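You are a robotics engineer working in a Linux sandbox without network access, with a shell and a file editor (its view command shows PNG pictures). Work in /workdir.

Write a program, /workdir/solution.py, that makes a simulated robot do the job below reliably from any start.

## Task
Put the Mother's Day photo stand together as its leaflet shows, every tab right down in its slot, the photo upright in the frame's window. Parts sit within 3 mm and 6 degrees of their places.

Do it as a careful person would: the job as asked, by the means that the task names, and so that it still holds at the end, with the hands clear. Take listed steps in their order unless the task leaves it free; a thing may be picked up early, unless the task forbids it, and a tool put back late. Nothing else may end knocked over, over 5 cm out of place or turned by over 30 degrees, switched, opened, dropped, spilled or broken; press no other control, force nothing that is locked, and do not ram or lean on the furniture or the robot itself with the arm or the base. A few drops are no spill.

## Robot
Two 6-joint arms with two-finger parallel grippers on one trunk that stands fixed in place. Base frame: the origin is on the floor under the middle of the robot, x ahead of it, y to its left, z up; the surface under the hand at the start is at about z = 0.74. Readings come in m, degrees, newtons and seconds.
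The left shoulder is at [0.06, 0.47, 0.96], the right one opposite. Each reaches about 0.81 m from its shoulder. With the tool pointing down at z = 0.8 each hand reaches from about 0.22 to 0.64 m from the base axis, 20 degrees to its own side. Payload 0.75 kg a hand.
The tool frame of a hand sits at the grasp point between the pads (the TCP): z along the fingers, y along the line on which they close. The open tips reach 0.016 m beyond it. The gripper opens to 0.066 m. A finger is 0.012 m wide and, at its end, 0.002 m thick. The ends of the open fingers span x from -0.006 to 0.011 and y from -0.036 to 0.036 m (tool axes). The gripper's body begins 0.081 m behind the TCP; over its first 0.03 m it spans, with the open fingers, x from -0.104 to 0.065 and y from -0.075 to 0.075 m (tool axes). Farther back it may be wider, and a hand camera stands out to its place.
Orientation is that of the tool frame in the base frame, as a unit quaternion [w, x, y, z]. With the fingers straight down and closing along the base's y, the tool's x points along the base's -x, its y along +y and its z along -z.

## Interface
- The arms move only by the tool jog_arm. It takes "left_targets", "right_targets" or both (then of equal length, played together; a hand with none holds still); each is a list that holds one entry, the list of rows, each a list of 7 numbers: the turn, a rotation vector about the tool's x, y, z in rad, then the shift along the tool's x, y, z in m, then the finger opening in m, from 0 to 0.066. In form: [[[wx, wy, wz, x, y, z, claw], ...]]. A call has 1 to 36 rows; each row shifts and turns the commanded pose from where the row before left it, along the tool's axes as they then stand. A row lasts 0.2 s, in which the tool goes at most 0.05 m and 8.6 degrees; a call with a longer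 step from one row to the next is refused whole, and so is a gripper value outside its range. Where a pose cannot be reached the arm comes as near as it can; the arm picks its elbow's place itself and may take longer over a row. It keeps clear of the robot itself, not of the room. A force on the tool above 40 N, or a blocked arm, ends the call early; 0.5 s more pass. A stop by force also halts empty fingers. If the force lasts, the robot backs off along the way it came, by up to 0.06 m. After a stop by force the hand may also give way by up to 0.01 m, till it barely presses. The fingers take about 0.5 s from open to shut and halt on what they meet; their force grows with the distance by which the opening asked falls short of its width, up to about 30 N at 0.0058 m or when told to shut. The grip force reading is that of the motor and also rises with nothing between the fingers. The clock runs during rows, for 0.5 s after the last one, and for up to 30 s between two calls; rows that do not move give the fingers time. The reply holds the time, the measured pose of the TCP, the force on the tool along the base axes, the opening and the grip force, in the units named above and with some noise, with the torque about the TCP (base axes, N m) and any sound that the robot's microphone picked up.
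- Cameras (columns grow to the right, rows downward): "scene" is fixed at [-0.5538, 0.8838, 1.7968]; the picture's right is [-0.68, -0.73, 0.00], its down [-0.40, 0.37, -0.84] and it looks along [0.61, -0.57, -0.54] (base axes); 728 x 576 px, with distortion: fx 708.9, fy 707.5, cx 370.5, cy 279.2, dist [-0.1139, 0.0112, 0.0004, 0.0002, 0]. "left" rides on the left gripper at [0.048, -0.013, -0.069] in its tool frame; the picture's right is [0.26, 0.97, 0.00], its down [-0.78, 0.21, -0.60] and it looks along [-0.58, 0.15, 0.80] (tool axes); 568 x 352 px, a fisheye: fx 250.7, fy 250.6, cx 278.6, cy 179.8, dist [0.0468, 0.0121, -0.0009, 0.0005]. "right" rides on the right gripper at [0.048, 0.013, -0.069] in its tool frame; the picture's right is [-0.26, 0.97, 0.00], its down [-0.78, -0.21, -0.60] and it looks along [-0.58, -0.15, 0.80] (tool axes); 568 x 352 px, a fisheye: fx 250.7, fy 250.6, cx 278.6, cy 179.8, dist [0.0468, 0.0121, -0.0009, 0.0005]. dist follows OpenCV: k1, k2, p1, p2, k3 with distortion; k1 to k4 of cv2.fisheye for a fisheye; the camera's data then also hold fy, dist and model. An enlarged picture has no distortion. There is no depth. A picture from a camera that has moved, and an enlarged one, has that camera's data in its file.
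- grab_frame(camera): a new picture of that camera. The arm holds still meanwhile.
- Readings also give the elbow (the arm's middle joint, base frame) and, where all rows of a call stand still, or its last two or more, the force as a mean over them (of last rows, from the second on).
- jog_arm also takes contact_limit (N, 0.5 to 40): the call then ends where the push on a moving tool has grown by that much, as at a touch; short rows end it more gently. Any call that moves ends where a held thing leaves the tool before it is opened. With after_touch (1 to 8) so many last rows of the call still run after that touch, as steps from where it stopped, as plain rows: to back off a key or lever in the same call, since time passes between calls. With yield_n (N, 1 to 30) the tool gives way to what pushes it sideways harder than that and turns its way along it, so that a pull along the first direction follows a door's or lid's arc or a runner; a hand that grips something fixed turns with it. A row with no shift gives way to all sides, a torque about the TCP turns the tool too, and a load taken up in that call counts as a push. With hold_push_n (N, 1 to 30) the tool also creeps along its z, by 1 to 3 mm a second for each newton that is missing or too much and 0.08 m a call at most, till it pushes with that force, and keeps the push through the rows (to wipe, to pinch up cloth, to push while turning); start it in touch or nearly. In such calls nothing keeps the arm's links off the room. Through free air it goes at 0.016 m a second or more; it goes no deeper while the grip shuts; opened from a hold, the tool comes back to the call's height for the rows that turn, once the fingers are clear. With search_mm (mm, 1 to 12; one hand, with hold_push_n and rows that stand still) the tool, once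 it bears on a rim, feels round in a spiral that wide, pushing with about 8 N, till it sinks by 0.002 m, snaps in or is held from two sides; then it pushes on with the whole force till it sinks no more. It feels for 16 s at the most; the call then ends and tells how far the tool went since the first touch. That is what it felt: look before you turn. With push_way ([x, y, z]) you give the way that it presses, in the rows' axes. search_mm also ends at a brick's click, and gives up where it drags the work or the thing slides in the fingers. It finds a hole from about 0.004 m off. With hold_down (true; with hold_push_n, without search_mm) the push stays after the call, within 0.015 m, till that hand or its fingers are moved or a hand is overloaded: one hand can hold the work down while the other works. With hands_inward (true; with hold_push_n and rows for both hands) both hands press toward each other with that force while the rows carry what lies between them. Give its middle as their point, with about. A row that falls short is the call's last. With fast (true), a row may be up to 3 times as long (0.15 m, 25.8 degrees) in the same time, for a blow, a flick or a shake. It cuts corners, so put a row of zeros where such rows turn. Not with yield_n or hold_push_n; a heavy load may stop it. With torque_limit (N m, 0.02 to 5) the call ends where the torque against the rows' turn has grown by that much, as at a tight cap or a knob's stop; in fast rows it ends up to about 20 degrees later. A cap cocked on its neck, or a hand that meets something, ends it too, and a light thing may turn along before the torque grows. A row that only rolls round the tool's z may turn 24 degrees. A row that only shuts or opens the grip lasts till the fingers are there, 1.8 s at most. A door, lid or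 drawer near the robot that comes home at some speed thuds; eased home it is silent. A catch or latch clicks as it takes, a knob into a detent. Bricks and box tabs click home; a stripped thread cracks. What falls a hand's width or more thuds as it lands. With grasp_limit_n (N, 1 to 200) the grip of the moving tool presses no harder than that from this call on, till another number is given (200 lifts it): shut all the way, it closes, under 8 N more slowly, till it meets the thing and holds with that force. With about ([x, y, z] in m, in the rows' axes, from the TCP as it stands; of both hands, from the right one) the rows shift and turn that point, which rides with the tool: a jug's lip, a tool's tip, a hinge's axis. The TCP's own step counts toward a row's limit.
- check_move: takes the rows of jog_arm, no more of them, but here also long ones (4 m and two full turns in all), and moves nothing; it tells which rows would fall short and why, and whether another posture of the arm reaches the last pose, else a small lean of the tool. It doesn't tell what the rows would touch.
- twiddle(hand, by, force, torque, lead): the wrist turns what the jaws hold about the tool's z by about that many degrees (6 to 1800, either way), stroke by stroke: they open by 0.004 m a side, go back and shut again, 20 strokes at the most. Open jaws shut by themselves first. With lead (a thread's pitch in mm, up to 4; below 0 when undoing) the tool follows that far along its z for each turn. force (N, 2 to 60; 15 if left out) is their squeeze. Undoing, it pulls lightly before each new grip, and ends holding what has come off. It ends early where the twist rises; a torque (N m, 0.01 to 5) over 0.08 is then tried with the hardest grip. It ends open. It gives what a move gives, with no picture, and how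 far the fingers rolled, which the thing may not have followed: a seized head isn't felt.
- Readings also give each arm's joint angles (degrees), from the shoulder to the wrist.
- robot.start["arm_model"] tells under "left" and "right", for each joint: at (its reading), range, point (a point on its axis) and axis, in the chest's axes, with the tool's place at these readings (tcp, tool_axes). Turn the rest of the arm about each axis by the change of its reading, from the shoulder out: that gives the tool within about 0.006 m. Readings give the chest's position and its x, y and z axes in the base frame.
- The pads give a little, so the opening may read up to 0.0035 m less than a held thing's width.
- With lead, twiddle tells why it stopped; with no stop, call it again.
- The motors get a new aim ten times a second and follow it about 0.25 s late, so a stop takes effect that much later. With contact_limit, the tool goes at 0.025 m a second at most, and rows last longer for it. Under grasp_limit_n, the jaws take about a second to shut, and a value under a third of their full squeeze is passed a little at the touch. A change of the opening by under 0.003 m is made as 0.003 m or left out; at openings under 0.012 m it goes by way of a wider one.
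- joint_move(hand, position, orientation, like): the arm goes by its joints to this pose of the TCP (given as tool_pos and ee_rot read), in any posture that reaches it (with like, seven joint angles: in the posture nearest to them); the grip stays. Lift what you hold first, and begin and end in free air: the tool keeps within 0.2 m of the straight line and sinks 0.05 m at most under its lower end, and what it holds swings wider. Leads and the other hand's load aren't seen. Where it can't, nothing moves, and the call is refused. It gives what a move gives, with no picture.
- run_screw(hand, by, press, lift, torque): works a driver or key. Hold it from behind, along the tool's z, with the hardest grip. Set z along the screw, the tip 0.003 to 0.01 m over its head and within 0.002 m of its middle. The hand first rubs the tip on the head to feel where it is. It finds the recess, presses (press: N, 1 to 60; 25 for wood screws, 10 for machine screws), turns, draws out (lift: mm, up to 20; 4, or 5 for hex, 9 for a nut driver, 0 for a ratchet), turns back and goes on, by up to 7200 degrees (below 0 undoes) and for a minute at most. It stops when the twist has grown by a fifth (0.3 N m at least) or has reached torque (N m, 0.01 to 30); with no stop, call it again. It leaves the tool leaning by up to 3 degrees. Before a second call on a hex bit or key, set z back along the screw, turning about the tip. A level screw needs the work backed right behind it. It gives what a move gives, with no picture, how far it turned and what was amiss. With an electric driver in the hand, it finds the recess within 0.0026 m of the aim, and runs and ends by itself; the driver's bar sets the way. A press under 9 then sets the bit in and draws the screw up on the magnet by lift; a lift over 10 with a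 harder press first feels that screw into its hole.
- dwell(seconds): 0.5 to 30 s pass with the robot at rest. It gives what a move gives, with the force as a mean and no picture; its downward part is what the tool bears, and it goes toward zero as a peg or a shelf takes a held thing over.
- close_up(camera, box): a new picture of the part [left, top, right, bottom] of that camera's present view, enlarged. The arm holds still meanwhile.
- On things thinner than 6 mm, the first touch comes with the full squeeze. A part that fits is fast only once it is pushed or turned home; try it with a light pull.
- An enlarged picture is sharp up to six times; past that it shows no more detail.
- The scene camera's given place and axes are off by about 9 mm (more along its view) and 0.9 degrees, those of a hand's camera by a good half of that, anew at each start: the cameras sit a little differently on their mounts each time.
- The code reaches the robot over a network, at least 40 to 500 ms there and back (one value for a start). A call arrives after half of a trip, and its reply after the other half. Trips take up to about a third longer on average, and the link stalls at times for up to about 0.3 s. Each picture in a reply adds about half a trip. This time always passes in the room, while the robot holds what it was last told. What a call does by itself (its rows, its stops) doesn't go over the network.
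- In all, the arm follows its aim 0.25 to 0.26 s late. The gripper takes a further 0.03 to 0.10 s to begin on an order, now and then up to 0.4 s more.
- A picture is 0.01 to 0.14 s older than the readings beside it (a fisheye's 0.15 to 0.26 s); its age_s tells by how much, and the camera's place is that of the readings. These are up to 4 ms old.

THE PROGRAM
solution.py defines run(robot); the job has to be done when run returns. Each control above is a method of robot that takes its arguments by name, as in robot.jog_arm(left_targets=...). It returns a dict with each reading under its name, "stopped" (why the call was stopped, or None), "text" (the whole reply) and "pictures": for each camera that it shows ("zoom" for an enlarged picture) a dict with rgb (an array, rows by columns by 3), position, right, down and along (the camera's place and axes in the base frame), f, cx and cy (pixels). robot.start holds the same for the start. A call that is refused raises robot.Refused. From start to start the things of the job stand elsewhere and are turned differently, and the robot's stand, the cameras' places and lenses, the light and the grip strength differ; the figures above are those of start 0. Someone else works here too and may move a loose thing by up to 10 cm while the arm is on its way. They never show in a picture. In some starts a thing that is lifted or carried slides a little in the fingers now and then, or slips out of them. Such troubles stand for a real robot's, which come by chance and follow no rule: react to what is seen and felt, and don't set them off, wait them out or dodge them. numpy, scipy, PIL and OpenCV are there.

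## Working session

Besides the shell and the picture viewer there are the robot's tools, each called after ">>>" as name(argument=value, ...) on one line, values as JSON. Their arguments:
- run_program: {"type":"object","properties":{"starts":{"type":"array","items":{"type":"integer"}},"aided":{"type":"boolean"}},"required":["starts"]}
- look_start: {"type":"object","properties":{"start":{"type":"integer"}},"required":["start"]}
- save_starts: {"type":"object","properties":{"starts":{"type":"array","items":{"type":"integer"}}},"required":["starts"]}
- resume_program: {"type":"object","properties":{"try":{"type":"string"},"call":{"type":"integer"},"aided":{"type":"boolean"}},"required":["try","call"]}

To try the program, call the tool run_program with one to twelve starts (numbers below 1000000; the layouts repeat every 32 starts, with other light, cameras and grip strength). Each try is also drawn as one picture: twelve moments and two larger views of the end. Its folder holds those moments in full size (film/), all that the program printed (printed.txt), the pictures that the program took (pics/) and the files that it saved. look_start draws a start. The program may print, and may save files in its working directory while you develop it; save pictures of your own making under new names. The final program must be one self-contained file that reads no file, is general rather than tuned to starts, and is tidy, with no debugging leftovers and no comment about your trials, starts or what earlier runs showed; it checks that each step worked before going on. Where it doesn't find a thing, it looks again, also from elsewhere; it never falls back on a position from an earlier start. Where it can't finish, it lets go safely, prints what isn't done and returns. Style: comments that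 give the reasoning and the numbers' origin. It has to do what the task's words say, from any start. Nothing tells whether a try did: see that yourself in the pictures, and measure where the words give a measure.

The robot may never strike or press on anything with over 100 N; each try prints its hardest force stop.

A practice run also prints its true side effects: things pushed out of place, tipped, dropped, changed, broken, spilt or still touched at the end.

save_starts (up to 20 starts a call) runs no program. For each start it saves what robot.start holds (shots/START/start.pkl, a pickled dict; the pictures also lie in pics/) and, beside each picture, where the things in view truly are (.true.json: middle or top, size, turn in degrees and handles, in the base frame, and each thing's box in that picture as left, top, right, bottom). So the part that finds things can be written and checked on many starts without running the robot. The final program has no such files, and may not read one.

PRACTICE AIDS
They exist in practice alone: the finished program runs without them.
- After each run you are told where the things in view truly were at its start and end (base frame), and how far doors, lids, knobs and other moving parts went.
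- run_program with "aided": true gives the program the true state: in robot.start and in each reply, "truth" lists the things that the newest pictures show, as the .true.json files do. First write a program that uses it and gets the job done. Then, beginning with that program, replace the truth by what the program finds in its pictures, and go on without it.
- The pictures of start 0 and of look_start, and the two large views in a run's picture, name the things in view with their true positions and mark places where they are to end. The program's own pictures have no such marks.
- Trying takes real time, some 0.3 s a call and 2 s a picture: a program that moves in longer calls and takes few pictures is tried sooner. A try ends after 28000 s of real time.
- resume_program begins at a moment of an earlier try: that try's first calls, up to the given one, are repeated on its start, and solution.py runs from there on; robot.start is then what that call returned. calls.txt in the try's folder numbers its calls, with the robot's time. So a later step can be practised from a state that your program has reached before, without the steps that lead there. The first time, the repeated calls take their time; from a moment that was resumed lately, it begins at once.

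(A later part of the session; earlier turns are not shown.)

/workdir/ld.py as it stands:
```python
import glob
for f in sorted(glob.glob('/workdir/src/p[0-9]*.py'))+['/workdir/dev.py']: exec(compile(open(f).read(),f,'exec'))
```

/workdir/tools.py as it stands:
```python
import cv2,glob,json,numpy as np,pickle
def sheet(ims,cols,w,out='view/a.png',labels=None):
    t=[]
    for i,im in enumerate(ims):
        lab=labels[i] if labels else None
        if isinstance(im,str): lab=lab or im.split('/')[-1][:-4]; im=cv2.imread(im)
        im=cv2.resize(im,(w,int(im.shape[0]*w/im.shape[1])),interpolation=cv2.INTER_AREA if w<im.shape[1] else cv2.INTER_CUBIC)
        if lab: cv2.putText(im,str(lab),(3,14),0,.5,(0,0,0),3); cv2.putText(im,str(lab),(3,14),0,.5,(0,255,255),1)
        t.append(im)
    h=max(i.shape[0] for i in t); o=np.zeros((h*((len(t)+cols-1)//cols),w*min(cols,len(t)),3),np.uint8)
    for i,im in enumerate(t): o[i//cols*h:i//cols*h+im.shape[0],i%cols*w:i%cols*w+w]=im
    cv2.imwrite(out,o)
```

```bash
cd /workdir && cat src/p6_bench.py src/p7_job.py src/z_dev.py dev.py
```

```text
# ---------------------------------------------------------------- looking

PARKED = np.array([0, -25, 115, 0, 70, 0]) * DEG  # drawn in and high up, beside the mat

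# Places (x, y) that each hand looks at in turn. The first ones have many edges round them.
SURVEY = {'left': [(0, 60), (-40, 200), (-60, 0), (70, 130), (-140, 120), (70, 20), (-130, 300), (-20, -60)],
          'right': [(0, -100), (-50, -230), (-60, -20), (70, -130), (-140, -150), (40, -360), (-130, -370), (-20, 50)]}


class Bench:
    """What is known of the table, the parts and the arms, and the ways of looking at them."""

    def __init__(self, robot):
        self.robot, self.parts, self.random = robot, kit(), np.random.default_rng(0)
        self.base = self.parts[0]
        self.place_robot(np.eye(4))

    def place_robot(self, board):
        self.arms = [Arm(self.robot, side, board) for side in ('left', 'right')]
        self.room = ROOM + [Body('deck', DECK, inv(board))]

    def other(self, arm):
        return self.arms[arm is self.arms[0]]

    def things(self, *without):
        """All that stands still."""
        held = [arm.held for arm in self.arms]
        return BOARD + self.room + [part for part in self.parts if part.known and part not in (*held, *without)]

    def obstacles(self, arm, *without):
        other = self.other(arm)
        return self.things(*without) + other.loaded(other.joints)

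    def go(self, arm, postures, more=()):
        """Takes the first of the postures that has room and a free way to it."""
        obstacles = self.obstacles(arm) + list(more)
        roomy = (joints for joints in postures
                 if clearance(arm.loaded(joints), obstacles, 0.1) > arm.caution(joints))
        for joints in itertools.islice(roomy, 8):
            stops = route(arm, joints, obstacles)
            if stops:
                return arm.travel(stops)
        raise Trouble(f'the {arm.side} arm has no free way')

    def go_to(self, arm, tool):
        stops = route(arm, arm.reach(tool), self.obstacles(arm))
        if not stops:
            raise Trouble(f'the {arm.side} arm has no free way')
        arm.travel(stops)

    def park(self, arm):
        if sweep(arm.joints, PARKED) > 0.05:
            self.go(arm, [PARKED])

    def find_room(self):
        """Finds the board and the leaflet, to a few cm, with the scene camera."""
        data = self.robot.start['pictures']['scene']
        for _ in range(3):
            view = View([Picture(data)], camera_pose(data), self.arms[0].bodies() + self.arms[1].bodies() + self.room[-1:])
            seen = find_board(view, self.parts)
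            if seen:
                board = view.pose @ inv(seen.pose)  # any tilt in this is the camera's
                self.place_robot(pose(rot(rotvec(board) * Z), apply(board, Z * MAT_TOP * MM) * (1, 1, 0)))
                self.room += find_leaflet([seen], self.things())
                return
            data = self.robot.grab_frame(camera='scene')['pictures']['scene']
        raise Trouble('the board was not found')

    def look(self, arm, points=None):
        """A view from a hand's camera, with a close-up of the points if there are any. The camera finds its own
        pose from the board's edges, and the arm's calibration learns from that."""
        wide = Picture(self.robot.grab_frame(camera=arm.side)['pictures'][arm.side])
        view = View([wide], arm.true.camera(arm.joints), self.robot_parts(arm))
        view.balance(self.things())
        doubt = 2 * arm.true.doubt(arm.joints)
        if len(arm.true.sights) < 4:  # the base slides when parts are put in, so it is a landmark only at first
            view = lock_on(view, self.things(), doubt)
            for doubt in spread(2, 10), spread(0.7, 4):
                fit = self.find_camera(view, BOARD + [self.base], doubt)
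        else:
            fit = self.find_camera(view, BOARD, doubt)
        if fit:
            arm.true.learn(arm.joints, view.pose, fit.info)
        view.robot_parts = self.robot_parts(arm)
        if points is not None:
            view.pictures += self.close_up(arm, view, points).pictures
        return view

    def close_up(self, arm, view, points):
        """A new, enlarged view of the points, from where the arm has taken a wide one."""
        wide, pictures = view.pictures[0], []
        box = wide.box_round(apply(inv(view.pose), points))
        if box:
            pictures = [Picture(self.robot.close_up(camera=arm.side, box=box)['pictures']['zoom'])]
            pictures[0].tint = wide.tint
        return View(pictures, view.pose, self.robot_parts(arm))

    def robot_parts(self, arm):
        """What the arm's camera may see of the robot."""
        return arm.bodies()[:4] + self.other(arm).bodies()

    def scenery(self):
        return self.things() + [arm.held for arm in self.arms if arm.held]

    def find_camera(self, view, landmarks, doubt):
        """Corrects the view's pose. Right fits find some 90 % of the edges, wrong ones under 50 %."""
        fit = Fit([view], landmarks, self.scenery(), view.pose, doubt)
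        if fit.share < 0.6:
            return None
        view.pose = inv(fit.moved) @ view.pose
        return fit

    def survey(self):
        """Looks the table over with both hands, in the postures about which their calibration knows least."""
        views = [self.look(arm) for arm in self.arms]
        unseen = [Body('loose parts', ROOM[0].shape, shift(Z * 0.09))]  # a rose on end is that high
        for arm in self.arms:
            self.park(self.other(arm))
            for x, y in SURVEY[arm.side]:
                places = viewpoints(arm, spot(x, y, MAT_TOP)[:3, 3], (0.2, 0.36), (45, 90), self.random, 60)
                postures = [self.random.choice(postures) for _, postures in places]
                self.go(arm, sorted(postures, key=lambda joints: -np.linalg.det(arm.true.doubt(joints))), unseen)
                views.append(self.look(arm))
        return views

    def find(self, parts, views):
        """Seeks the parts all over the table in these views. The likeliest sighting is given out first, so that
        no part is taken for another."""
        bodies = self.things()
        evidence = [Evidence(view, view.pictures[0], bodies) for view in views]
        places = lattice(range(-250, 300, 8), range(-620, 600, 8), 0, [0])
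        above = Z * 8  # so high that the rays are as good as plumb
        rays = unit(places[:, :3, 3] + Z * MAT_TOP * MM - above)
        places[:, :3, 3] = above + rays * cast(BOARD + ROOM[:1] + [self.base], above, rays)[0][:, None]
        found = [(*sighting, kind) for kind in dict.fromkeys(part.kind for part in parts)
                 for sighting in sightings(kind, evidence, bodies, places)]
        for merit, at, kind in sorted(found, key=lambda sighting: -sighting[0]):
            missing = [part for part in parts if part.kind is kind and not part.known]
            if missing and merit > 0.1 and all(norm(part.middle - apply(at, kind.middle)) > 0.014
                                                for part in self.parts if part.known):
                missing[0].put(at)
                missing[0].known = True

    def move(self, part, by):
        """Notes that a part has moved, and with it all that sits in it."""
        part.put(by @ part.pose)
        for guest in self.parts:
            if guest.socket and guest.socket.host is part:
                self.move(guest, by)

    def measure(self, part, views, doubt, frame=None):
        """Fits the part's pose to the views, from a guess with this doubt in this frame (else the board's axes at
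        the part's origin). Tells whether the part was seen there."""
        frame = shift(part.pose[:3, 3]) if frame is None else frame
        if len(part.kind.turns) > 2:  # a round part's spin doesn't show
            axis = part.pose[:3, 2] @ frame[:3, :3]
            across = np.eye(3) - 0.99 * np.outer(axis, axis)
            doubt[:3, :3] = across @ doubt[:3, :3] @ across
        fit = Fit(views, [part], self.scenery(), frame, doubt, spacing=5)
        if fit.share > 0.55:
            self.move(part, fit.moved)
        return fit.share > 0.55

    def watch(self, arm, sets, more=(), unlike=None, heights=(8, 60)):
        """Brings the arm's camera to where it sees most of each of these sets of points. One picture tells distance
        to a few mm only, so a second one should look across the first one's line of sight: that is `unlike`."""
        target, bodies, rated = np.vstack(sets).mean(0), self.scenery() + self.other(arm).bodies(), []
        for place, postures in viewpoints(arm, target, (0.13, 0.36), heights, self.random, 200):
            merit = 3 * np.mean([np.sqrt(in_sight(place, points, bodies).mean()) for points in sets])
            merit -= 2 * norm(place - target)
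            if unlike:
                merit += 3 * min(norm(np.cross(unit(unlike.pose[:3, 3] - target), unit(place - target))), 0.75)
            rated += [(merit - 0.4 * sweep(joints, arm.joints), joints) for joints in postures]
        self.go(arm, [joints for _, joints in sorted(rated, key=lambda pair: -pair[0])], more)


# ---------------------------------------------------------------- the job

class Carry:
    """Does one leg of a plan."""

    def __init__(self, bench, part, leg):
        self.bench, self.part, self.leg = bench, part, leg
        self.arm, self.watcher, self.socket, self.kind = leg.arm, bench.other(leg.arm), leg.socket, part.kind
        self.turn = leg.end.turn @ inv(leg.start.turn)
        self.watching = False

    def approach(self):
        bench, part, arm, start, grip = self.bench, self.part, self.arm, self.leg.start, self.leg.grip
        bench.park(self.watcher)
        arm.drive.set_fingers(start.opening)
        bench.go_to(arm, shift(start.away) @ part.pose @ start.turn @ grip.tool)
        bench.measure(part, [bench.look(arm)], spread(1, 0.3) if part.racked else level_spread(3, 2))
        tool = part.pose @ start.turn @ grip.tool
        for share in (0.7, 0.4, 0):
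            arm.glide(shift(start.away * share) @ tool)
            note('pick', share, step_of(inv(shift(start.away * share) @ tool) @ arm.tool) / UNITS)  #D

    def pick(self):
        part, arm, grip = self.part, self.arm, self.leg.grip
        self.approach()
        arm.drive.set_fingers(0, grasp_limit_n=self.kind.squeeze)
        note('shut', arm.drive.width / MM, grip.width / MM)  #D
        if not -4 * MM < arm.drive.width - grip.width < 2 * MM:
            raise Trouble(f'the {part.name} is not between the fingers')
        # The pads centre and square the part; only its turn and shift along them stay.
        tip = self.leg.start.turn @ grip.tool @ shift(FINGERTIP)
        off = step_of(inv(arm.tool @ shift(FINGERTIP)) @ part.pose @ tip) * (0, 1, 0, 1, 0, 1)
        arm.held, arm.hold, part.racked, part.socket = part, shift(FINGERTIP) @ motion(off) @ inv(tip), False, None
        arm.glide(shift(Z * self.kind.rise) @ arm.tool, step=0.004)

    def aim(self, sunk, aside=0.0, lean=0.0):
        """The tool's pose that has the part so deep in the socket."""
        return shift(-X * aside) @ self.socket.pose(sunk) @ pose(rot(X * lean)) @ self.turn @ inv(self.arm.hold)

    def miss(self):
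        """The part's turn and shift from where it is about to go in."""
        if self.arm.held:
            self.part.put(self.arm.tool @ self.arm.hold)
        return step_of(inv(self.socket.pose()) @ self.part.pose @ inv(self.turn))

    def views(self, count):
        """The watcher's views of the part's lower end and of the socket, each from another side."""
        bench, part, arm, mouth, views = self.bench, self.part, self.arm, self.socket.pose(), []
        self.miss()
        end = part.shape.dots[part.shape.dots[:, 2] < 0.012]
        end = end[::len(end) // 20 + 1]
        shown = np.r_[apply(part.pose, part.shape.corners.clip(None, (1, 1, 0.06))),
                      mouth[:3, 3] + np.r_[np.eye(3), -np.eye(3)] * 0.025]
        for _ in range(count):
            if views or not self.watching:
                ahead = [body for tool in (shift(self.leg.end.away) @ self.aim(self.kind.carry), self.aim(self.kind.carry))
                         for body in arm.bodies(arm.reach(tool))]
                bench.watch(self.watcher, [apply(part.pose, end), apply(mouth, end * (1, 1, 0))], ahead, *views)
                self.watching = True
            views.append(bench.look(self.watcher, shown))
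        note('views', *[((view.pose - mouth)[:3, 3] / MM).round() for view in views])  #D
        return views

    def sight(self, count):
        """Measures the part against what it goes into."""
        bench, part, arm, host = self.bench, self.part, self.arm, self.socket.host
        views = self.views(count)
        seen = bench.measure(bench.base, views, level_spread(1.5, 3))
        if host is not bench.base:
            seen = bench.measure(host, views, spread(1, 0.4))
        close = [View(view.pictures[1:], view.pose, view.robot_parts) for view in views]
        for view in close:  # makes each close-up true right at the socket
            bench.find_camera(view, [host], spread(0.03, 0.3))
        if arm.held:
            seen &= any(bench.measure(part, close, spread(np.array([0.5, 3, 0.5]), np.array([2, 0.7, 2])) * wider,
                                      arm.tool @ shift(FINGERTIP)) for wider in (1, 8))
            arm.hold = inv(arm.tool) @ part.pose
        else:
            seen &= bench.measure(part, close, spread(1.5, np.array([0.4, 0.4, 2])))
        note('seen', seen, self.miss() / UNITS)  #D
        return seen

    def sink(self, depth, stride=0.0035):
        """Lowers the part stride by stride, as long as it follows. The soft joints then press with no more than
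        1 to 2 N for each mm of the stride."""
        while (sunk := -self.miss()[5]) < depth:
            level = self.socket.pose()[:3, :2] @ self.miss()[3:5]  # pushing it sideways would only drag the base
            aim = shift(level) @ self.aim(min(sunk + stride, depth + 0.004))
            self.arm.glide(aim, step=max(stride / 12, 0.0015), touching=True)
            note('  sink', self.miss() / UNITS, self.arm.drive.force)  #D
            if -self.miss()[5] < sunk + MM and self.kind is PLANTER:
                # Its foot is a step narrower; rubbed round, it drops off that step.
                rounds = [shift([*way, 0]) @ aim for radius in (1, 2) for way in circle(radius * MM, 7)]
                self.arm.drive.follow(self.arm.reach(np.array(rounds + [aim])), None)
                note('  rub', self.miss() / UNITS, self.arm.drive.force)  #D
            if -self.miss()[5] < sunk + MM:
                return False
        return True

    def peck(self):
        # A wide tab goes in by one corner first, which then turns the rest into line.
        arm, lean = self.arm, 1.2 * DEG * (self.kind in (FRAME, PHOTO, CREST))
        arm.glide(self.aim(-0.004, lean=lean), step=0.002)
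        near = self.miss()  #D
        arm.glide(self.aim(0.003, lean=lean), step=0.0015, touching=True)
        note('near', near[3:] / MM, 'peck', self.miss() / UNITS, arm.drive.force)  #D
        if self.miss()[5] < -0.5 * MM and self.sink(0.004):
            return True
        arm.glide(shift(Z * (0.004 - self.miss()[5])) @ arm.tool, self.aim(-0.010), step=0.004)
        return False

    def put(self):
        bench, part, arm, socket, kind = self.bench, self.part, self.arm, self.socket, self.kind
        bench.go_to(arm, self.aim(-0.025, 2 * kind.aside))
        arm.glide(self.aim(-0.012, kind.aside / 2), step=0.004)
        if socket.host:
            for attempt in range(20):
                if attempt % 2 == 0:
                    self.sight(2)
                if self.peck():
                    break
            else:
                raise Trouble(f'the {part.name} does not go in')
            self.sink(kind.carry - MM, 0.1)
            note('IN', part.name, attempt + 1)  #D
            arm.drive.relax()
            self.sight(1)
        else:
            arm.glide(self.aim(-0.004), step=0.002)
            arm.glide(shift(-Z * MM) @ self.aim(0), step=0.002, touching=True)
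            arm.drive.relax()
        arm.drive.set_fingers(self.leg.end.opening)
        arm.held, part.socket = None, socket
        arm.glide(shift(self.leg.end.away) @ arm.tool, step=0.004)
        part.put(socket.pose(kind.depth) @ self.turn)
        if socket.host:
            self.sight(1)


class Job(Bench):

    def plan(self, part):
        obstacles = self.things(part)
        plan = Plan(part, stops_for(part, self.parts, obstacles), self.arms, obstacles)
        note('PLAN', part.name, plan.cost, [(leg.arm.side, leg.grip.width, leg.grip.tool[:3, 2]) for leg in plan.legs])  #D
        return plan

    def mount(self, part):
        for leg in self.plan(part).legs:
            carry = Carry(self, part, leg)
            carry.pick()
            carry.put()


def run(robot):
    job = Job(robot)
    job.find_room()
    job.find([part for part in job.parts if not part.known], job.survey())
    for part in job.parts[1:]:
        checkpoint(job)  #D
        job.mount(part)

# ---- development wrapper
import pickle, time, os, traceback
np.set_printoptions(precision=2, suppress=True, linewidth=200)
UNITS = np.r_[[DEG] * 3, [MM] * 3]
NOTES, LOG, STATE = [], [], {'pic': 0}
def note(*a):
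    NOTES.append(f'[{len(LOG)}] ' + ' '.join(f'{x:.2f}' if isinstance(x, float) else str(x) for x in a))
class Rec:
    def __init__(s, robot): s.r, s.start, s.Refused = robot, robot.start, robot.Refused; s.see(robot.start)
    def see(s, r):
        for t in r.get('truth') or []:
            l = STATE.setdefault('truth', {}).setdefault(t['name'], [])
            if all(norm(np.subtract(t['centre'], u['centre'])) > .005 for u in l): l.append(t)
    def __getattr__(s, n):
        def f(**k):
            t0 = time.time(); r = getattr(s.r, n)(**k); o = dict(r); s.see(r); o['wall'] = time.time() - t0
            o['pictures'] = {c: {a: b for a, b in v.items() if a != 'rgb'} for c, v in (r.get('pictures') or {}).items()}
            LOG.append((n, k, o))
            for v in (r.get('pictures') or {}).values(): v['id'] = len(LOG)
            return r
        return f
_pi = Picture.__init__
def _pinit(s, data): _pi(s, data); s.id = data.get('id', 0)
Picture.__init__ = _pinit
FITS = []
def _named(bodies): return [(b.name, SHAPES.index(b.shape), b.pose.copy()) for b in bodies]
SHAPES = [b.shape for b in BOARD + ROOM + kit()] + [LEAFLET, DECK, FINGER_END, FINGER_ROOT, PALM, FORE_LINK, UPPER_LINK]
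_fi = Fit.__init__
def _finit(s, views, targets, others, frame, prior, *a, **k):
    rec = dict(call=len(LOG), views=[([(p.id, p.tint) for p in v.pictures], v.pose.copy(), _named(v.robot_parts)) for v in views],
               targets=_named(targets), others=_named([b for b in others if b not in targets]), frame=frame.copy(), prior=prior, a=a, k=k)
    _fi(s, views, targets, others, frame, prior, *a, **k)
    rec.update(share=s.share, count=s.count, step=s.step); FITS.append(rec)
    if targets[0] is BOARD[0]: note(f'   fit{len(FITS)-1} cam', s.share, s.count, s.step / UNITS)
    elif targets[0].name != 'leaflet': note(f'   fit{len(FITS)-1}', targets[0].name, s.share, s.count, s.step / UNITS)
Fit.__init__ = _finit
MOVES = []
_fo = Drive.follow
def _follow(s, path, learn):
    q0 = s.joints; _fo(s, path, learn); MOVES.append(dict(call=len(LOG), side=s.side, learn=learn, q0=q0, path=np.array(path), q=s.joints, ways=s.ways, lags=s.lags.copy()))
Drive.follow = _follow
def use_truth(job):
    T = STATE.get('truth')
    if not T: return
    O = np.array(T['pocket frame'][0]['centre']) * [1, 1, 0] - [.085, .265, 0]; by = {p.name: p for p in job.parts}
    for n, l in {'little sun hat': ['hat'], 'matchbox planter': ['planter'], 'short paper rose': ['left short rose', 'right short rose'], 'tall paper rose': ['tall rose']}.items():
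        for m, t in zip(l, T.get(n, [])[-len(l):]):
            kind = by[m].kind; y = t['yaw'] * DEG
            R = rot(Z * (y - np.pi / 2)) @ rot(Y * t['tilt'] * DEG) if 'rose' in n else rot(Z * (y + np.pi / 2)) @ rot(Y * t['tilt'] * DEG * (t['tilt'] > 60)) if kind is PLANTER else np.eye(3)
            by[m].put(pose(R, np.array(t['centre']) - O - R @ kind.middle)); by[m].known = True
def _shared(): return [STATE['robot']] + SHAPES + BOARD + ROOM + [p.kind for p in kit()]
def checkpoint(job):
    sh = _shared()
    class P(pickle.Pickler):
        def persistent_id(s, o):
            if isinstance(o, type) and globals().get(o.__name__) is o: return o.__name__
            return next((i for i, x in enumerate(sh) if x is o), None)
    with open(f'state{len(LOG) + STATE.get("base", 0)}.pkl', 'wb') as f: P(f).dump(job)
    note('checkpoint', time.process_time())
_run = run
def run(robot):
    pickle.dump(robot.start, open('start.pkl', 'wb')); STATE['robot'] = Rec(robot); t0 = time.time()
    try: _run(STATE['robot'])
    except Exception: note(traceback.format_exc()); print(traceback.format_exc()[-120:])
    finally:
        open('notes.txt', 'w').write('\n'.join(NOTES) + '\n'); pickle.dump((LOG, FITS, MOVES), open('log.pkl', 'wb'))
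        print(len(LOG), 'calls', int(time.time() - t0), 's, cpu', int(time.process_time()))
from tools import *
import time,os
np.set_printoptions(precision=2,suppress=True,linewidth=170)
def loadpic(fn):
    j=json.load(open(fn[:-3]+'json')); j['rgb']=cv2.imread(fn)[...,::-1]; return j
def campose(j): return pose(Rotation.from_matrix(np.c_[j['right'],j['down'],j['along']]).as_matrix(),j['position'])
def picgroups(run):
    out=[]
    for fn in sorted(glob.glob(run+'/pics/*.png'),key=lambda f:int(f.split('/')[-1].split('_')[0])):
        if 'scene' in fn or '/000_' in fn: continue
        if 'zoom' in fn: out[-1][1].append(loadpic(fn))
        else: out.append((fn.split('_')[-1][:-4],[loadpic(fn)]))
    return out
def draw(view,pic,bodies,others=(),fit=None,s=2):
    im=cv2.resize(pic.rgb[...,::-1].astype(np.uint8),None,fx=s,fy=s,interpolation=cv2.INTER_CUBIC)
    if fit is None:
        e=Edges(view,pic,bodies,others,2,3)
        for p in e.start: cv2.circle(im,tuple(((p+.5)*s*16-8).astype(int).tolist()),10,(255,0,255),-1,cv2.LINE_AA,4)
    else:
      for e in fit.edges:
        if e.picture is pic:
            for p,h in zip(e.start+fit.slopes(e)[0][:,None]*e.across,e.hit): cv2.circle(im,tuple(((p+.5)*s*16-8).astype(int).tolist()),12*s,(255,80,0) if h else (0,0,255),-1,cv2.LINE_AA,4)
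    return im
def ortho(view,o,u,v,ur,vr,ppm,grid=10,gain=1):
    a,b=np.meshgrid(np.arange(ur[0]*ppm,ur[1]*ppm)/ppm,np.arange(vr[1]*ppm,vr[0]*ppm,-1)/ppm)
    P=apply(inv(view.pose),(np.array(o)+a[...,None]*np.array(u)+b[...,None]*np.array(v))/1000); out=np.zeros(a.shape+(3,),np.uint8)
    for c in view.pictures:
        p=c.project(P); m=c.shows(p,1); out[m]=((c.sample(p)[...,::-1]/255)**(1/gain)*255)[m]
    if grid:
        ov=out.copy()
        for g in range(-1000,1000,grid):
            cv2.line(ov,(int((g-ur[0])*ppm),0),(int((g-ur[0])*ppm),9999),(255,0,255),1); cv2.line(ov,(0,int((vr[1]-g)*ppm)),(9999,int((vr[1]-g)*ppm)),(255,0,255),1)
        out=cv2.addWeighted(out,.7,ov,.3,0)
        for g in range(-1000,1000,grid):
            for col,w in (((0,0,0),2),((0,255,255),1)):
                cv2.putText(out,str(g),(int((g-ur[0])*ppm)-8,10),0,.35,col,w); cv2.putText(out,str(g),(0,int((vr[1]-g)*ppm)+4),0,.35,col,w)
    return out
def truth(s):
    out={}
    for f in glob.glob(f'/workdir/shots/{s%32}/pics/*.true.json'):
        for t in json.load(open(f))['things']:
            if t['centre'] not in [u['centre'] for u in out.get(t['name'],[])]: out.setdefault(t['name'],[]).append(t)
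    return out
def origin(s): return np.array(truth(s)['pocket frame'][0]['centre'])*[1,1,0]-[.085,.265,0]
def startof(s): return pickle.load(open(f'/workdir/shots/{s}/start.pkl','rb'))
class Fake:
    def __init__(s,n): s.start=startof(n)
def truepose(t,kind,O):
    c=np.array(t['centre'])-O; y=t['yaw']*DEG
    if kind in(SHORT_ROSE,TALL_ROSE): R=rot(Z*(y-np.pi/2))@rot(Y*t['tilt']*DEG)
    elif kind is PLANTER: R=rot(Z*(y+np.pi/2))@rot(Y*t['tilt']*DEG*(t['tilt']>60))
    else: R=np.eye(3)
    return pose(R,c-R@kind.middle)
def why(pl,place,n=12):
    """list IK-feasible entries at a place with the limiting pair"""
    pl.rc=getattr(pl,'rc',None) if hasattr(pl,'rc') else np.stack([pl.reach_costs(a) for a in pl.arms],-1); c=pl.rc[place]; out=[]
    for i in np.argsort(c.ravel())[:n]:
        t,g,a=np.unravel_index(i,c.shape)
        if not np.isfinite(c[t,g,a]): break
        T=pl.tools[place,t,g]; gr=pl.kind.grips[g]; arm=pl.arms[a]; q=arm.true.joints(T)
        m=min((clearance([b],[o]),b.name,o.name) for b in arm.bodies(q,gr.width+.006) for o in pl.obstacles[place]+[Body('part',pl.kind.shape,pl.places[place]@pl.kind.turns[t])])
        out.append(f"  {arm.side[0]} g{g} w{gr.width*1000:.0f} z{T[:3,2]} x{T[:3,0]} c{c[t,g,a]:.1f} {m[0]*1000:.1f} {m[1]}/{m[2]}")
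    print('\n'.join(out))
NAMES={'little sun hat':['hat'],'matchbox planter':['planter'],'short paper rose':['left short rose','right short rose'],'tall paper rose':['tall rose']}
def truekit(s):
    P=kit(); by={p.name:p for p in P}; t=truth(s)
    for n,l in NAMES.items():
        for m,u in zip(l,t[n]): by[m].put(truepose(u,by[m].kind,origin(s)))
    return P
def paint_tones(v,pic,bodies,step=2):
    px=pic.grid(step); paint=v.cast(pic,px,bodies)[1].reshape(px.shape[:2])*pic.shows(px); T=tone(pic.sample(px)); out={}
    for n,i in PAINT.items():
        m=cv2.erode(np.uint8(paint==i),np.ones((3,3)))>0
        if i and m.sum()>5: out[n]=T[m]
    return out
SHAPES=[b.shape for b in BOARD+ROOM+kit()]+[LEAFLET,DECK,FINGER_END,FINGER_ROOT,PALM,FORE_LINK,UPPER_LINK]
UNITS=np.r_[[DEG]*3,[MM]*3]
class Run:
    def __init__(s,n):
        n,_,st=str(n).partition('.'); s.dir=sorted(glob.glob(f'/workdir/runs/{int(n):03d}_*'+('start'+st if st else '')))[0]; s.log,s.fits,s.moves=pickle.load(open(s.dir+'/log.pkl','rb'))
    def pic(s,i,tint=None):
        fs=[f for f in sorted(glob.glob(s.dir+'/pics/*.png'),key=lambda f:int(f.split('/')[-1].split('_')[0]))]
        ids=[k+1 for k,l in enumerate(s.log) if l[2]['pictures']]; f=[fs[len(fs)-len(ids)+ids.index(i)]] if i in ids else []
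        if not f: return None
        d=dict(list(s.log[i-1][2]['pictures'].values())[0]); d['rgb']=cv2.imread(f[0])[...,::-1]; p=Picture(d); p.id=i
        if tint is not None: p.tint=tint
        return p
    def args(s,k):
        f=s.fits[k]; B=lambda l:[Body(n,SHAPES[i],T) for n,i,T in l]
        views=[View([p for p in (s.pic(*x) for x in ps) if p],T,B(rp)) for ps,T,rp in f['views']]
        return views,B(f['targets']),B(f['others']),f['frame'],f['prior']
    def fit(s,k): return Fit(*s.args(k),*s.fits[k]['a'],**s.fits[k]['k'])
    def show(s,k,zoom=False):
        f=s.fit(k); print(k,round(f.share,2),f.count,f.step/UNITS)
        return [draw(v,p,None,fit=f) for v in f.views for p in v.pictures if not(zoom and p.model)]
def loadstate(fn,robot=None):
    sh=[robot]+SHAPES+BOARD+ROOM+[p.kind for p in kit()]
    class U(pickle.Unpickler):
        def persistent_load(s,i): return globals()[i] if isinstance(i,str) else sh[i]
    return U(open(fn,'rb')).load()
def worst(bodies,obst): return sorted((round(clearance([b],[o],.05)*1000,1),b.name,o.name) for b in bodies for o in obst)[:3]
def partortho(r,k,vi,o,u,v,ur,vr,ppm,grid=5,gain=1.5):
    f=r.fit(k); w=f.views[vi].moved(inv(f.moved@f.targets[0].pose)); return ortho(w,o,u,v,ur,vr,ppm,grid,gain)
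def survey_views(r):
    """views of the first looks of a run, at their fitted poses, and the truth seen then"""
    out={}
    for f in r.fits:
        if f['targets'][0][0]=='mat' and f['call']>0:
            ps,T,rp=f['views'][0]
            if ps[0][0] not in out and len(out)==18: break
            out[ps[0][0]]=(ps[0],inv(f['frame']@motion(f['step'])@inv(f['frame']))@T,rp,f)
    V=[View([r.pic(*p)],T,[Body(n,SHAPES[i],B) for n,i,B in rp]) for p,T,rp,f in out.values()]
    tr={}
    for i in out:
        for t in r.log[i-1][2].get('truth') or []:
            tr[t['name']]=[u for u in tr.get(t['name'],[]) if norm(np.subtract(t['centre'],u['centre']))>.012]+[t]
    room=[Body(n,SHAPES[i],B) for n,i,B in list(out.values())[-1][3]['others'] if n in('table','wall','deck','leaflet')]
    return V,tr,room
```

```bash
cd /workdir && ls runs/019_start9 runs/019_start9/film; cat t5.py t6.py t1.py t2.py; cat runs/019_start9/*.txt | grep -v '^\[' | grep -iE 'broke|rose' | cut -c1-300 | head -20
```

```text
runs/019_start9:
calls.txt
film
film.png
log.pkl
notes.txt
pics
printed.txt
solution.py
start.pkl
state54.pkl

runs/019_start9/film:
00_0s.png
01_17s.png
02_48s.png
03_69s.png
04_94s.png
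05_118s.png
06_158s.png
07_184s.png
08_246s.png
09_275s.png
10_323s.png
11_357s.png
exec(open('/workdir/ld.py').read())
import sys
N=[]
def note(*a): N.append(' '.join(f'{x:.2f}' if isinstance(x,(float,np.floating)) else str(x.round().astype(int)) if isinstance(x,np.ndarray) else str(x) for x in a[1:]))
for n in sys.argv[1:]:
    r=Run(n); s=int(n.split('.')[1]); V,tr,room=survey_views(r); j=Job(Fake(s%32)); j.room=room; t0=time.time(); N.clear()
    L=[p for p in j.parts if not p.known]; j.find(L,V); out=[]
    for nm,l in NAMES.items():
        for p in L:
            if p.name in l:
                t=min(tr.get(nm) or truth(s)[nm],key=lambda t:norm(t['centre']-origin(s)-p.middle))
                out.append(f"{p.name[:5]} {norm(t['centre']-origin(s)-p.middle)*1000:.1f} t{np.arccos(p.pose[2,2])/DEG:.0f}/{t['tilt']}" if p.known else p.name+' MISSING')
    print(n,' | '.join(out),f'{time.time()-t0:.0f}s')
    if os.environ.get('V'): print('   '+'; '.join(N))
exec(open('/workdir/ld.py').read())
import sys
n=sys.argv[1]; r=Run(n); s=int(n.split('.')[1]); V,tr,room=survey_views(r); j=Job(Fake(s%32)); j.room=room
nm=[k for k in tr if sys.argv[2] in k][0]; t=tr[nm][int(sys.argv[3]) if sys.argv[3:] else 0]; part=[p for p in j.parts if p.name==NAMES[nm][0]][0]; T=truepose(t,part.kind,origin(s)); c=t['centre']-origin(s); ims=[];lab=[]
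for v in sorted(V,key=lambda v:norm(v.pose[:3,3]-c)):
    p=v.pictures[0]; px=p.project(apply(inv(v.pose),c))
    if p.shows(px):
        e=Evidence(v,p,j.things()); h=50*250/norm(v.pose[:3,3]-c)/1000; g=np.stack(np.meshgrid(*[np.linspace(-h,h,200)]*2),-1)+px
        ims.append(p.sample(g)[...,::-1].astype(np.uint8)); lab.append(f'{e.score(part.shape,T[None])[0]:.2f}')
sheet(ims[:12],6,200,labels=lab); print(t)
exec(open('ld.py').read())
for s in range(32):
    r=Fake(s); O=origin(s); a=[Arm(r,h,shift(O)) for h in('left','right')]
    if s<3: print([step_of(x.true.lens)/np.r_[[DEG]*3,[MM]*3] for x in a],[ (x.true.joints(x.tool)-x.joints).max() for x in a])
    t=truth(s); print(s,[(n[:5],*np.round((np.array(u['centre'])-O)*1000).astype(int).tolist(),int(u['yaw']),u['tilt']) for n in('little sun hat','matchbox planter','short paper rose','tall paper rose') for u in t.get(n,[])])
for sh in(FINGER_END,FINGER_ROOT,PALM,FORE_LINK,UPPER_LINK,FRAME.shape,HAT.shape): print(len(sh.dots),end=' ')
exec(open('ld.py').read())
import sys
NAMES={'little sun hat':['hat'],'matchbox planter':['planter'],'short paper rose':['left short rose','right short rose'],'tall paper rose':['tall rose']}
def desc(p,part):
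    out=[]
    for l in p.legs:
        T=l.socket.pose()@l.end.turn@l.grip.tool; out.append(f"{l.arm.side[0]}{np.degrees(np.arccos(-T[2,2])):.0f}/{l.grip.width*1000:.0f}")
    return f"{part.name.split()[-1][:3]}:{'>'.join(out)}({p.cost:.1f})"
for s in map(int,sys.argv[1:]) if sys.argv[1:] else range(32):
    r=Fake(s); O=origin(s); arms=[Arm(r,h,shift(O)) for h in('left','right')]; P=kit(); by={p.name:p for p in P}; t=truth(s)
    for n,l in NAMES.items():
        for m,u in zip(l,t[n]): by[m].put(truepose(u,by[m].kind,O))
    fixed=BOARD+ROOM+[Body('deck',DECK,shift(-O)),Body('leaflet',LEAFLET,spot(165,0,740))]
    out=[];t0=time.time()
    for p in P[1:]:
        ob=fixed+[q for q in P if q is not p]; pl=Plan(p,stops_for(p,P,ob),arms,ob); out.append(desc(pl,p))
        if os.environ.get("W")==p.name:
            for i in map(int,os.environ["PL"].split()): print("place",i); why(pl,i,int(os.environ.get("N",10)))
        p.put(p.home.pose(p.kind.depth))
    print(s,O[:2]*1000,' '.join(out),f'{time.time()-t0:.0f}s',flush=True)
```

```bash
cd /workdir && python3 t1.py; OMP_NUM_THREADS=1 python3 t5.py 19.3 19.9 19.17 > /tmp/a.txt & OMP_NUM_THREADS=1 python3 t5.py 19.23 19.26 19.27 > /tmp/b.txt; wait; cat /tmp/a.txt /tmp/b.txt
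```

```text
[array([-31.14, -24.  ,  72.42,  48.31, -12.45, -67.58]), array([-25.72, -33.36, 100.86,  47.93,  13.57, -69.56])] [np.float64(1.2212453270876722e-15), np.float64(4.689608076868801e-15)]
0 [('littl', -103, 2, 757, -91, 0), ('match', -160, -154, 763, 150, 0), ('short', 36, -156, 758, 113, 86), ('short', -139, -45, 758, 59, 86), ('tall ', -126, -325, 755, -25, 83)]
[array([-31.09, -23.92,  72.39,  48.11, -12.36, -67.53]), array([-25.59, -33.38, 100.88,  48.21,  13.69, -69.58])] [np.float64(2.670118900288676e-16), np.float64(4.440892098500626e-16)]
1 [('littl', -184, 205, 757, 50, 0), ('match', -113, 7, 763, -2, 0), ('short', -86, -477, 749, 173, 86), ('short', -171, -138, 758, 179, 86), ('tall ', 115, -100, 755, -17, 83)]
[array([-31.1 , -23.94,  72.46,  48.33, -12.17, -67.35]), array([-25.63, -33.4 , 100.96,  48.09,  13.71, -69.53])] [np.float64(3.608224830031759e-16), np.float64(4.440892098500626e-16)]
2 [('littl', -104, -164, 757, 166, 0), ('match', -138, 198, 763, -125, 0), ('short', -225, -29, 749, 4, 86), ('short', 80, -368, 758, -82, 86), ('tall ', -107, -65, 755, 171, 83)]
3 [('littl', -218, 189, 755, -175, 20), ('match', -159, -406, 752, -172, 90), ('short', -195, -25, 758, -4, 86), ('short', -134, -293, 758, -8, 86), ('tall ', -36, -193, 755, -175, 83)]
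4 [('littl', -5, 180, 757, 157, 0), ('match', -203, 90, 763, -38, 0), ('short', 106, -41, 758, -149, 86), ('short', 122, -98, 753, 96, 96), ('tall ', 42, -200, 755, -15, 83)]
5 [('littl', -199, 240, 757, -132, 0), ('match', -97, 72, 763, -166, 0), ('short', 116, -83, 758, -83, 86), ('short', 170, -344, 749, 149, 86), ('tall ', -78, -160, 755, 58, 83)]
6 [('littl', 102, -49, 757, 179, 0), ('match', -141, -154, 763, 175, 0), ('short', 39, -198, 758, -46, 86), ('short', -157, 48, 758, -25, 86), ('tall ', -49, -322, 755, 167, 83)]
7 [('littl', -117, -140, 757, -158, 0), ('match', -163, -62, 763, 47, 0), ('short', -115, -374, 758, -89, 86), ('short', -140, -231, 758, 121, 86), ('tall ', -133, -284, 755, -31, 83)]
8 [('littl', -97, -35, 757, -177, 0), ('match', -187, -113, 763, 161, 0), ('short', -150, 56, 758, 113, 86), ('short', -123, -350, 758, -146, 86), ('tall ', 79, -385, 751, -118, 91)]
9 [('littl', -203, 11, 757, 69, 0), ('match', -196, -208, 763, -145, 0), ('short', -229, -88, 765, 11, 152), ('short', -103, -156, 758, -130, 86), ('tall ', -61, -174, 755, 47, 83)]
10 [('littl', -73, -166, 758, -94, 2), ('match', 101, -53, 763, -129, 0), ('short', 92, -169, 758, 67, 86), ('short', 50, -256, 758, -141, 86), ('tall ', -54, -241, 755, 10, 83)]
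11 [('littl', -160, 147, 757, -81, 0), ('match', -114, -10, 763, -147, 0), ('short', -121, 58, 758, -94, 86), ('short', 92, -21, 758, -14, 86), ('tall ', 120, -248, 755, 164, 83)]
12 [('littl', -185, -89, 757, -112, 0), ('match', -147, 184, 763, 110, 0), ('short', -45, -373, 754, 171, 68), ('short', -174, -171, 758, 98, 86), ('tall ', 172, -386, 747, 142, 82)]
13 [('littl', -218, -150, 755, 104, 20), ('match', -136, 205, 763, 179, 0), ('short', -52, -368, 758, -89, 86), ('short', -31, -162, 758, -179, 86), ('tall ', -116, -342, 755, 29, 83)]
14 [('littl', -99, 175, 757, 122, 0), ('match', -138, 47, 763, 31, 0), ('short', 119, -265, 758, 162, 86), ('short', 69, -372, 758, 96, 86), ('tall ', -98, -116, 755, 124, 83)]
15 [('littl', -101, 66, 757, -53, 0), ('match', -200, -64, 763, -162, 0), ('short', 91, -122, 758, -34, 86), ('short', 133, -298, 753, -60, 64), ('tall ', 139, -221, 746, -28, 83)]
16 [('littl', -206, 59, 757, -53, 0), ('match', -128, -355, 763, -97, 0), ('short', -54, -333, 775, -77, 180), ('short', -153, -237, 758, 148, 86), ('tall ', -154, -171, 755, 21, 83)]
17 [('littl', -155, -179, 757, 97, 0), ('match', -224, 9, 760, 9, 13), ('short', -161, 66, 758, 67, 86), ('short', -192, -252, 758, 160, 86), ('tall ', 39, -239, 755, 179, 83)]
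18 [('littl', 40, 227, 757, 178, 0), ('match', -198, 60, 763, 29, 0), ('short', -220, -60, 758, -95, 87), ('short', 121, 0, 758, -110, 86), ('tall ', -159, -197, 755, 100, 83)]
19 [('littl', -167, 92, 757, -86, 0), ('match', -130, -387, 761, -45, 18), ('short', -164, -314, 758, -90, 86), ('short', 30, -215, 758, -7, 86), ('tall ', -169, -258, 755, 2, 83)]
20 [('littl', -156, 159, 757, 50, 0), ('match', -191, -70, 763, 119, 0), ('short', 98, -148, 758, -109, 86), ('short', 41, -257, 758, 168, 86), ('tall ', -180, -336, 755, -116, 83)]
21 [('littl', 95, -58, 757, 7, 0), ('match', -151, -395, 760, -124, 13), ('short', -48, -239, 758, -152, 86), ('short', -177, -323, 758, 128, 86), ('tall ', -193, -121, 754, -91, 80)]
22 [('littl', -184, 105, 757, 99, 0), ('match', -153, -271, 763, -109, 0), ('short', -180, -84, 774, 52, 152), ('short', -55, -250, 758, 13, 86), ('tall ', -153, -68, 755, -126, 83)]
23 [('littl', -143, 29, 757, -71, 0), ('match', -191, -273, 763, -91, 0), ('short', -20, -325, 765, 180, 106), ('short', 114, -28, 758, 154, 86), ('tall ', -211, -155, 751, -118, 91)]
24 [('littl', -141, 313, 757, -167, 0), ('match', -128, -17, 763, 51, 0), ('short', -203, -252, 758, 172, 86), ('short', -144, -226, 758, 146, 86), ('tall ', -131, -318, 755, 18, 83)]
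25 [('littl', -162, 148, 757, -117, 0), ('match', -97, 75, 763, -139, 0), ('short', -186, -136, 758, -28, 86), ('short', -188, -286, 758, 95, 86), ('tall ', -51, -202, 755, 1, 83)]
26 [('littl', -158, 150, 757, 103, 0), ('match', 56, 172, 763, 12, 0), ('short', -62, -162, 758, 174, 86), ('short', -89, -376, 758, -115, 86), ('tall ', -161, -381, 752, -148, 73)]
27 [('littl', -188, 19, 757, -58, 0), ('match', -238, 183, 752, 74, 90), ('short', -117, -293, 758, -177, 86), ('short', 123, -251, 758, 33, 49), ('tall ', 112, -122, 755, 152, 83)]
28 [('littl', -36, 179, 757, 129, 0), ('match', -128, -30, 763, -78, 0), ('short', -180, -176, 758, 101, 86), ('short', 99, -377, 751, 37, 92), ('tall ', -122, -368, 751, -4, 91)]
29 [('littl', 104, 39, 757, -173, 0), ('match', -99, 130, 763, -176, 0), ('short', -58, -254, 758, 178, 86), ('short', -171, -300, 758, -39, 86), ('tall ', 117, -67, 754, -68, 78)]
30 [('littl', -176, -21, 757, 109, 0), ('match', -102, 56, 763, -148, 0), ('short', -69, -169, 758, 64, 86), ('short', -118, -226, 758, -27, 86), ('tall ', -55, -260, 755, 36, 83)]
31 [('littl', 102, 87, 757, -5, 0), ('match', -151, 65, 763, -118, 0), ('short', -119, -7, 758, -23, 86), ('short', -211, 21, 751, -131, 91), ('tall ', 107, -281, 755, -45, 83)]
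322 165 559 107 65 3687 325 19.3 hat MISSING | plant 0.6 t90/90 | left  1.2 t86/86 | right 1.0 t87/86 | tall  0.9 t82/83 22s
19.9 hat 0.6 t1/0 | plant 0.6 t0/0 | left  1.4 t86/86 | right 0.9 t153/152 | tall  0.9 t83/83 21s
19.17 hat 0.5 t1/0 | plant 0.6 t14/13 | left  1.6 t88/86 | right 1.1 t85/86 | tall  0.5 t83/83 19s
19.23 hat 0.8 t0/0 | plant 0.4 t1/0 | left  1.9 t86/86 | right 1.2 t112/106 | tall  0.6 t90/91 18s
19.26 hat 0.8 t1/0 | plant 1.0 t1/0 | left  1.6 t87/86 | right 1.0 t86/86 | tall rose MISSING 17s
19.27 hat 0.4 t1/0 | plant 1.0 t88/90 | left  1.6 t85/86 | right short rose MISSING | tall  1.2 t83/83 17s
```

```bash
cd /workdir && V=1 OMP_NUM_THREADS=1 python3 t5.py 19.3 19.27 > /tmp/a.txt & cd /workdir; V=1 OMP_NUM_THREADS=1 python3 t5.py 19.26 > /tmp/b.txt; wait; cat /tmp/a.txt /tmp/b.txt; for s in 3 26 27; do grep sighting runs/019_start$s/notes.txt | cut -c1-120; done; python3 t6.py 19.27 short 1
```

```text
19.3 hat MISSING | plant 0.6 t90/90 | left  1.2 t86/86 | right 1.0 t87/86 | tall  0.9 t82/83 24s
   straw [-214  188  742] 7 0.89 407 -0.06; straw [-150  412  751] 7 0.36 424 0.37; straw [-173  416  752] 7 0.31 405 0.30; straw [-216  185  764] 7 0.68 509 0.47; straw [-168 -406  762] 7 0.32 515 0.33; straw [-150  412  751] 7 0.36 422 0.37; box [-159 -406  752] 7 0.82 465 1.63; box [-159 -406  752] 7 0.81 444 1.65; box [-159 -406  752] 7 0.81 439 1.65; box [-159 -406  752] 7 0.80 403 1.49; box [-159 -406  752] 7 0.84 427 1.63; box [103 262 775] 2 0.34 50 0.08; pink [-134 -294  758] 7 0.80 446 1.66; pink [-195  -25  757] 7 0.84 480 1.77; pink [-156 -404  761] 7 0.10 446 0.12; pink [-162 -406  760] 7 0.16 404 0.08; pink [ -37 -183  756] 7 0.42 445 0.51; red [ -36 -194  754] 7 0.84 469 1.45; red [-135 -305  757] 7 0.55 510 0.36; red [-194  -14  756] 7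 0.63 527 0.41
19.27 hat 0.4 t1/0 | plant 1.0 t88/90 | left  1.6 t85/86 | right short rose MISSING | tall  1.2 t83/83 17s
   straw [-188   19  757] 7 0.96 482 2.99; straw [-233  194  748] 7 0.50 364 0.25; straw [ 63 481 747] 7 0.10 319 0.49; straw [-13 492 757] 7 0.34 386 0.73; straw [-20 498 756] 7 0.27 402 0.67; straw [-53 503 755] 6 0.41 326 0.61; box [-238  184  752] 7 0.89 426 0.63; box [-239  184  752] 7 0.90 415 0.64; box [ 176 -260  756] 2 0.21 135 0.93; box [ 195 -267  761] 1 0.14 147 1.43; box [ 208 -268  764] 1 0.20 120 1.41; box [ 190 -266  774] 4 0.16 218 0.55; pink [-116 -293  757] 7 0.77 406 1.51; pink [-262  189  753] 4 0.05 261 0.18; pink [-259  196  758] 7 0.09 353 0.12; red [ 112 -123  754] 7 0.76 384 0.63; red [-116 -304  756] 7 0.56 421 0.18
19.26 hat 0.8 t1/0 | plant 1.0 t1/0 | left  1.6 t87/86 | right 1.0 t86/86 | tall rose MISSING 19s
   straw [-158  150  756] 7 0.87 548 2.78; straw [-63 461 755] 7 0.22 485 1.30; straw [-62 461 755] 7 0.23 483 1.30; straw [-101  415  750] 7 0.30 393 1.15; straw [-126  410  751] 7 0.25 353 1.14; straw [-58 470 750] 7 0.18 444 1.30; box [ 56 171 762] 7 0.89 586 1.58; box [ 56 171 762] 7 0.88 588 1.50; box [-161  148  765] 7 0.12 561 -0.26; box [ 56 171 762] 7 0.89 526 1.23; box [108 253 764] 2 0.19 16 0.06; box [ -72 -153  778] 7 0.21 445 -0.82; pink [ -62 -163  757] 7 0.76 470 1.63; pink [ -88 -376  757] 7 0.74 376 0.74; red [-160 -382  751] 6 0.81 243 0.32
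[53]   sighting straw [-216.34  187.87  748.19] 7 0.69 398 0.34
[53]   sighting straw [-149.92  409.96  751.88] 7 0.39 431 0.34
[53]   sighting straw [-168.52  415.51  749.42] 7 0.39 431 0.30
[53]   sighting straw [-218.14  189.25  755.2 ] 7 0.92 502 0.73
[53]   sighting straw [-149.97  410.79  750.7 ] 7 0.39 442 0.37
[53]   sighting straw [-168.43 -405.5   762.04] 7 0.32 515 0.33
[53]   sighting box [-158.65 -406.47  751.8 ] 7 0.82 465 1.63
[53]   sighting box [-158.69 -406.45  751.87] 7 0.81 444 1.65
[53]   sighting box [-158.68 -406.48  751.84] 7 0.81 439 1.65
[53]   sighting box [-158.69 -406.37  751.84] 7 0.80 403 1.49
[53]   sighting box [-158.66 -406.45  751.78] 7 0.84 427 1.63
[53]   sighting box [103.26 258.9  777.15] 2 0.30 40 0.05
[53]   sighting pink [-133.68 -293.78  757.54] 7 0.80 446 1.66
[53]   sighting pink [-195.03  -25.42  756.81] 7 0.84 449 1.72
[53]   sighting pink [-156.11 -404.27  760.63] 7 0.10 446 0.12
[53]   sighting pink [-162.15 -405.92  759.94] 7 0.16 398 0.08
[53]   sighting pink [ -36.87 -182.95  756.3 ] 7 0.42 445 0.51
[53]   sighting red [ -36.04 -193.69  754.38] 7 0.84 469 1.45
[53]   sighting red [-134.83 -304.63  756.85] 7 0.54 521 0.34
[53]   sighting red [-194.08  -14.55  756.16] 7 0.62 496 0.49
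[51]   sighting straw [-157.76  150.    756.24] 7 0.98 561 3.04
[51]   sighting straw [-63.15 459.97 755.92] 7 0.22 461 1.31
[51]   sighting straw [-63.31 458.49 755.94] 7 0.19 472 1.31
[51]   sighting straw [-60.97 469.52 750.39] 7 0.22 448 1.29
[51]   sighting straw [-60.51 491.87 750.41] 6 0.18 346 1.33
[51]   sighting straw [-63.72 455.08 757.51] 7 0.19 469 1.30
[51]   sighting box [ 56.03 171.43 762.21] 7 0.89 586 1.58
[51]   sighting box [ 56.03 171.44 762.26] 7 0.88 598 1.51
[51]   sighting box [ 55.96 171.33 762.23] 7 0.89 526 1.23
[51]   sighting box [-161.33  144.55  758.31] 7 0.11 529 -0.69
[51]   sighting box [ 72.47 189.76 765.2 ] 7 0.44 290 0.27
[51]   sighting box [108.1  252.54 763.7 ] 2 0.19 16 0.06
[51]   sighting pink [ -62.23 -162.56  756.52] 7 0.77 471 1.62
[51]   sighting pink [ -88.46 -375.98  757.04] 7 0.74 379 0.72
[51]   sighting red [-160.08 -381.45  751.04] 5 0.87 233 0.38
[49]   sighting straw [-187.98   18.72  756.71] 7 0.96 474 2.95
[49]   sighting straw [-232.81  193.68  748.17] 7 0.50 364 0.25
[49]   sighting straw [ 62.69 481.1  747.05] 7 0.11 329 0.53
[49]   sighting straw [ 59.98 467.64 749.07] 7 0.30 427 0.61
[49]   sighting straw [-64.7  509.37 754.52] 6 0.32 216 0.55
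[49]   sighting straw [-13.05 488.75 758.66] 6 0.31 315 0.76
[49]   sighting box [-238.5   183.35  752.  ] 7 0.90 416 0.63
[49]   sighting box [-238.59  183.78  752.04] 7 0.90 392 0.65
[49]   sighting box [-185.6    16.59  760.2 ] 7 0.06 490 -0.48
[49]   sighting box [ 115.98 -252.09  760.5 ] 4 0.30 63 -0.27
[49]   sighting box [ 164.98 -244.8   763.87] 1 0.00 1 0.07
[49]   sighting box [ 218.79 -112.31  758.04] 1 0.00 5 0.02
[49]   sighting pink [-116.41 -293.28  756.53] 7 0.77 406 1.51
[49]   sighting pink [-262.29  189.23  752.78] 4 0.05 261 0.18
[49]   sighting pink [-259.08  195.94  758.14] 7 0.09 353 0.12
[49]   sighting red [ 111.57 -122.63  754.09] 7 0.76 381 0.62
[49]   sighting red [-115.99 -304.14  755.77] 7 0.56 421 0.18
{'name': 'short paper rose', 'centre': [0.625, -0.257, 0.758], 'size': [0.021, 0.021, 0.052], 'yaw': 33.0, 'tilt': 49, 'foot_top_z': [0.73, 0.786]}
```

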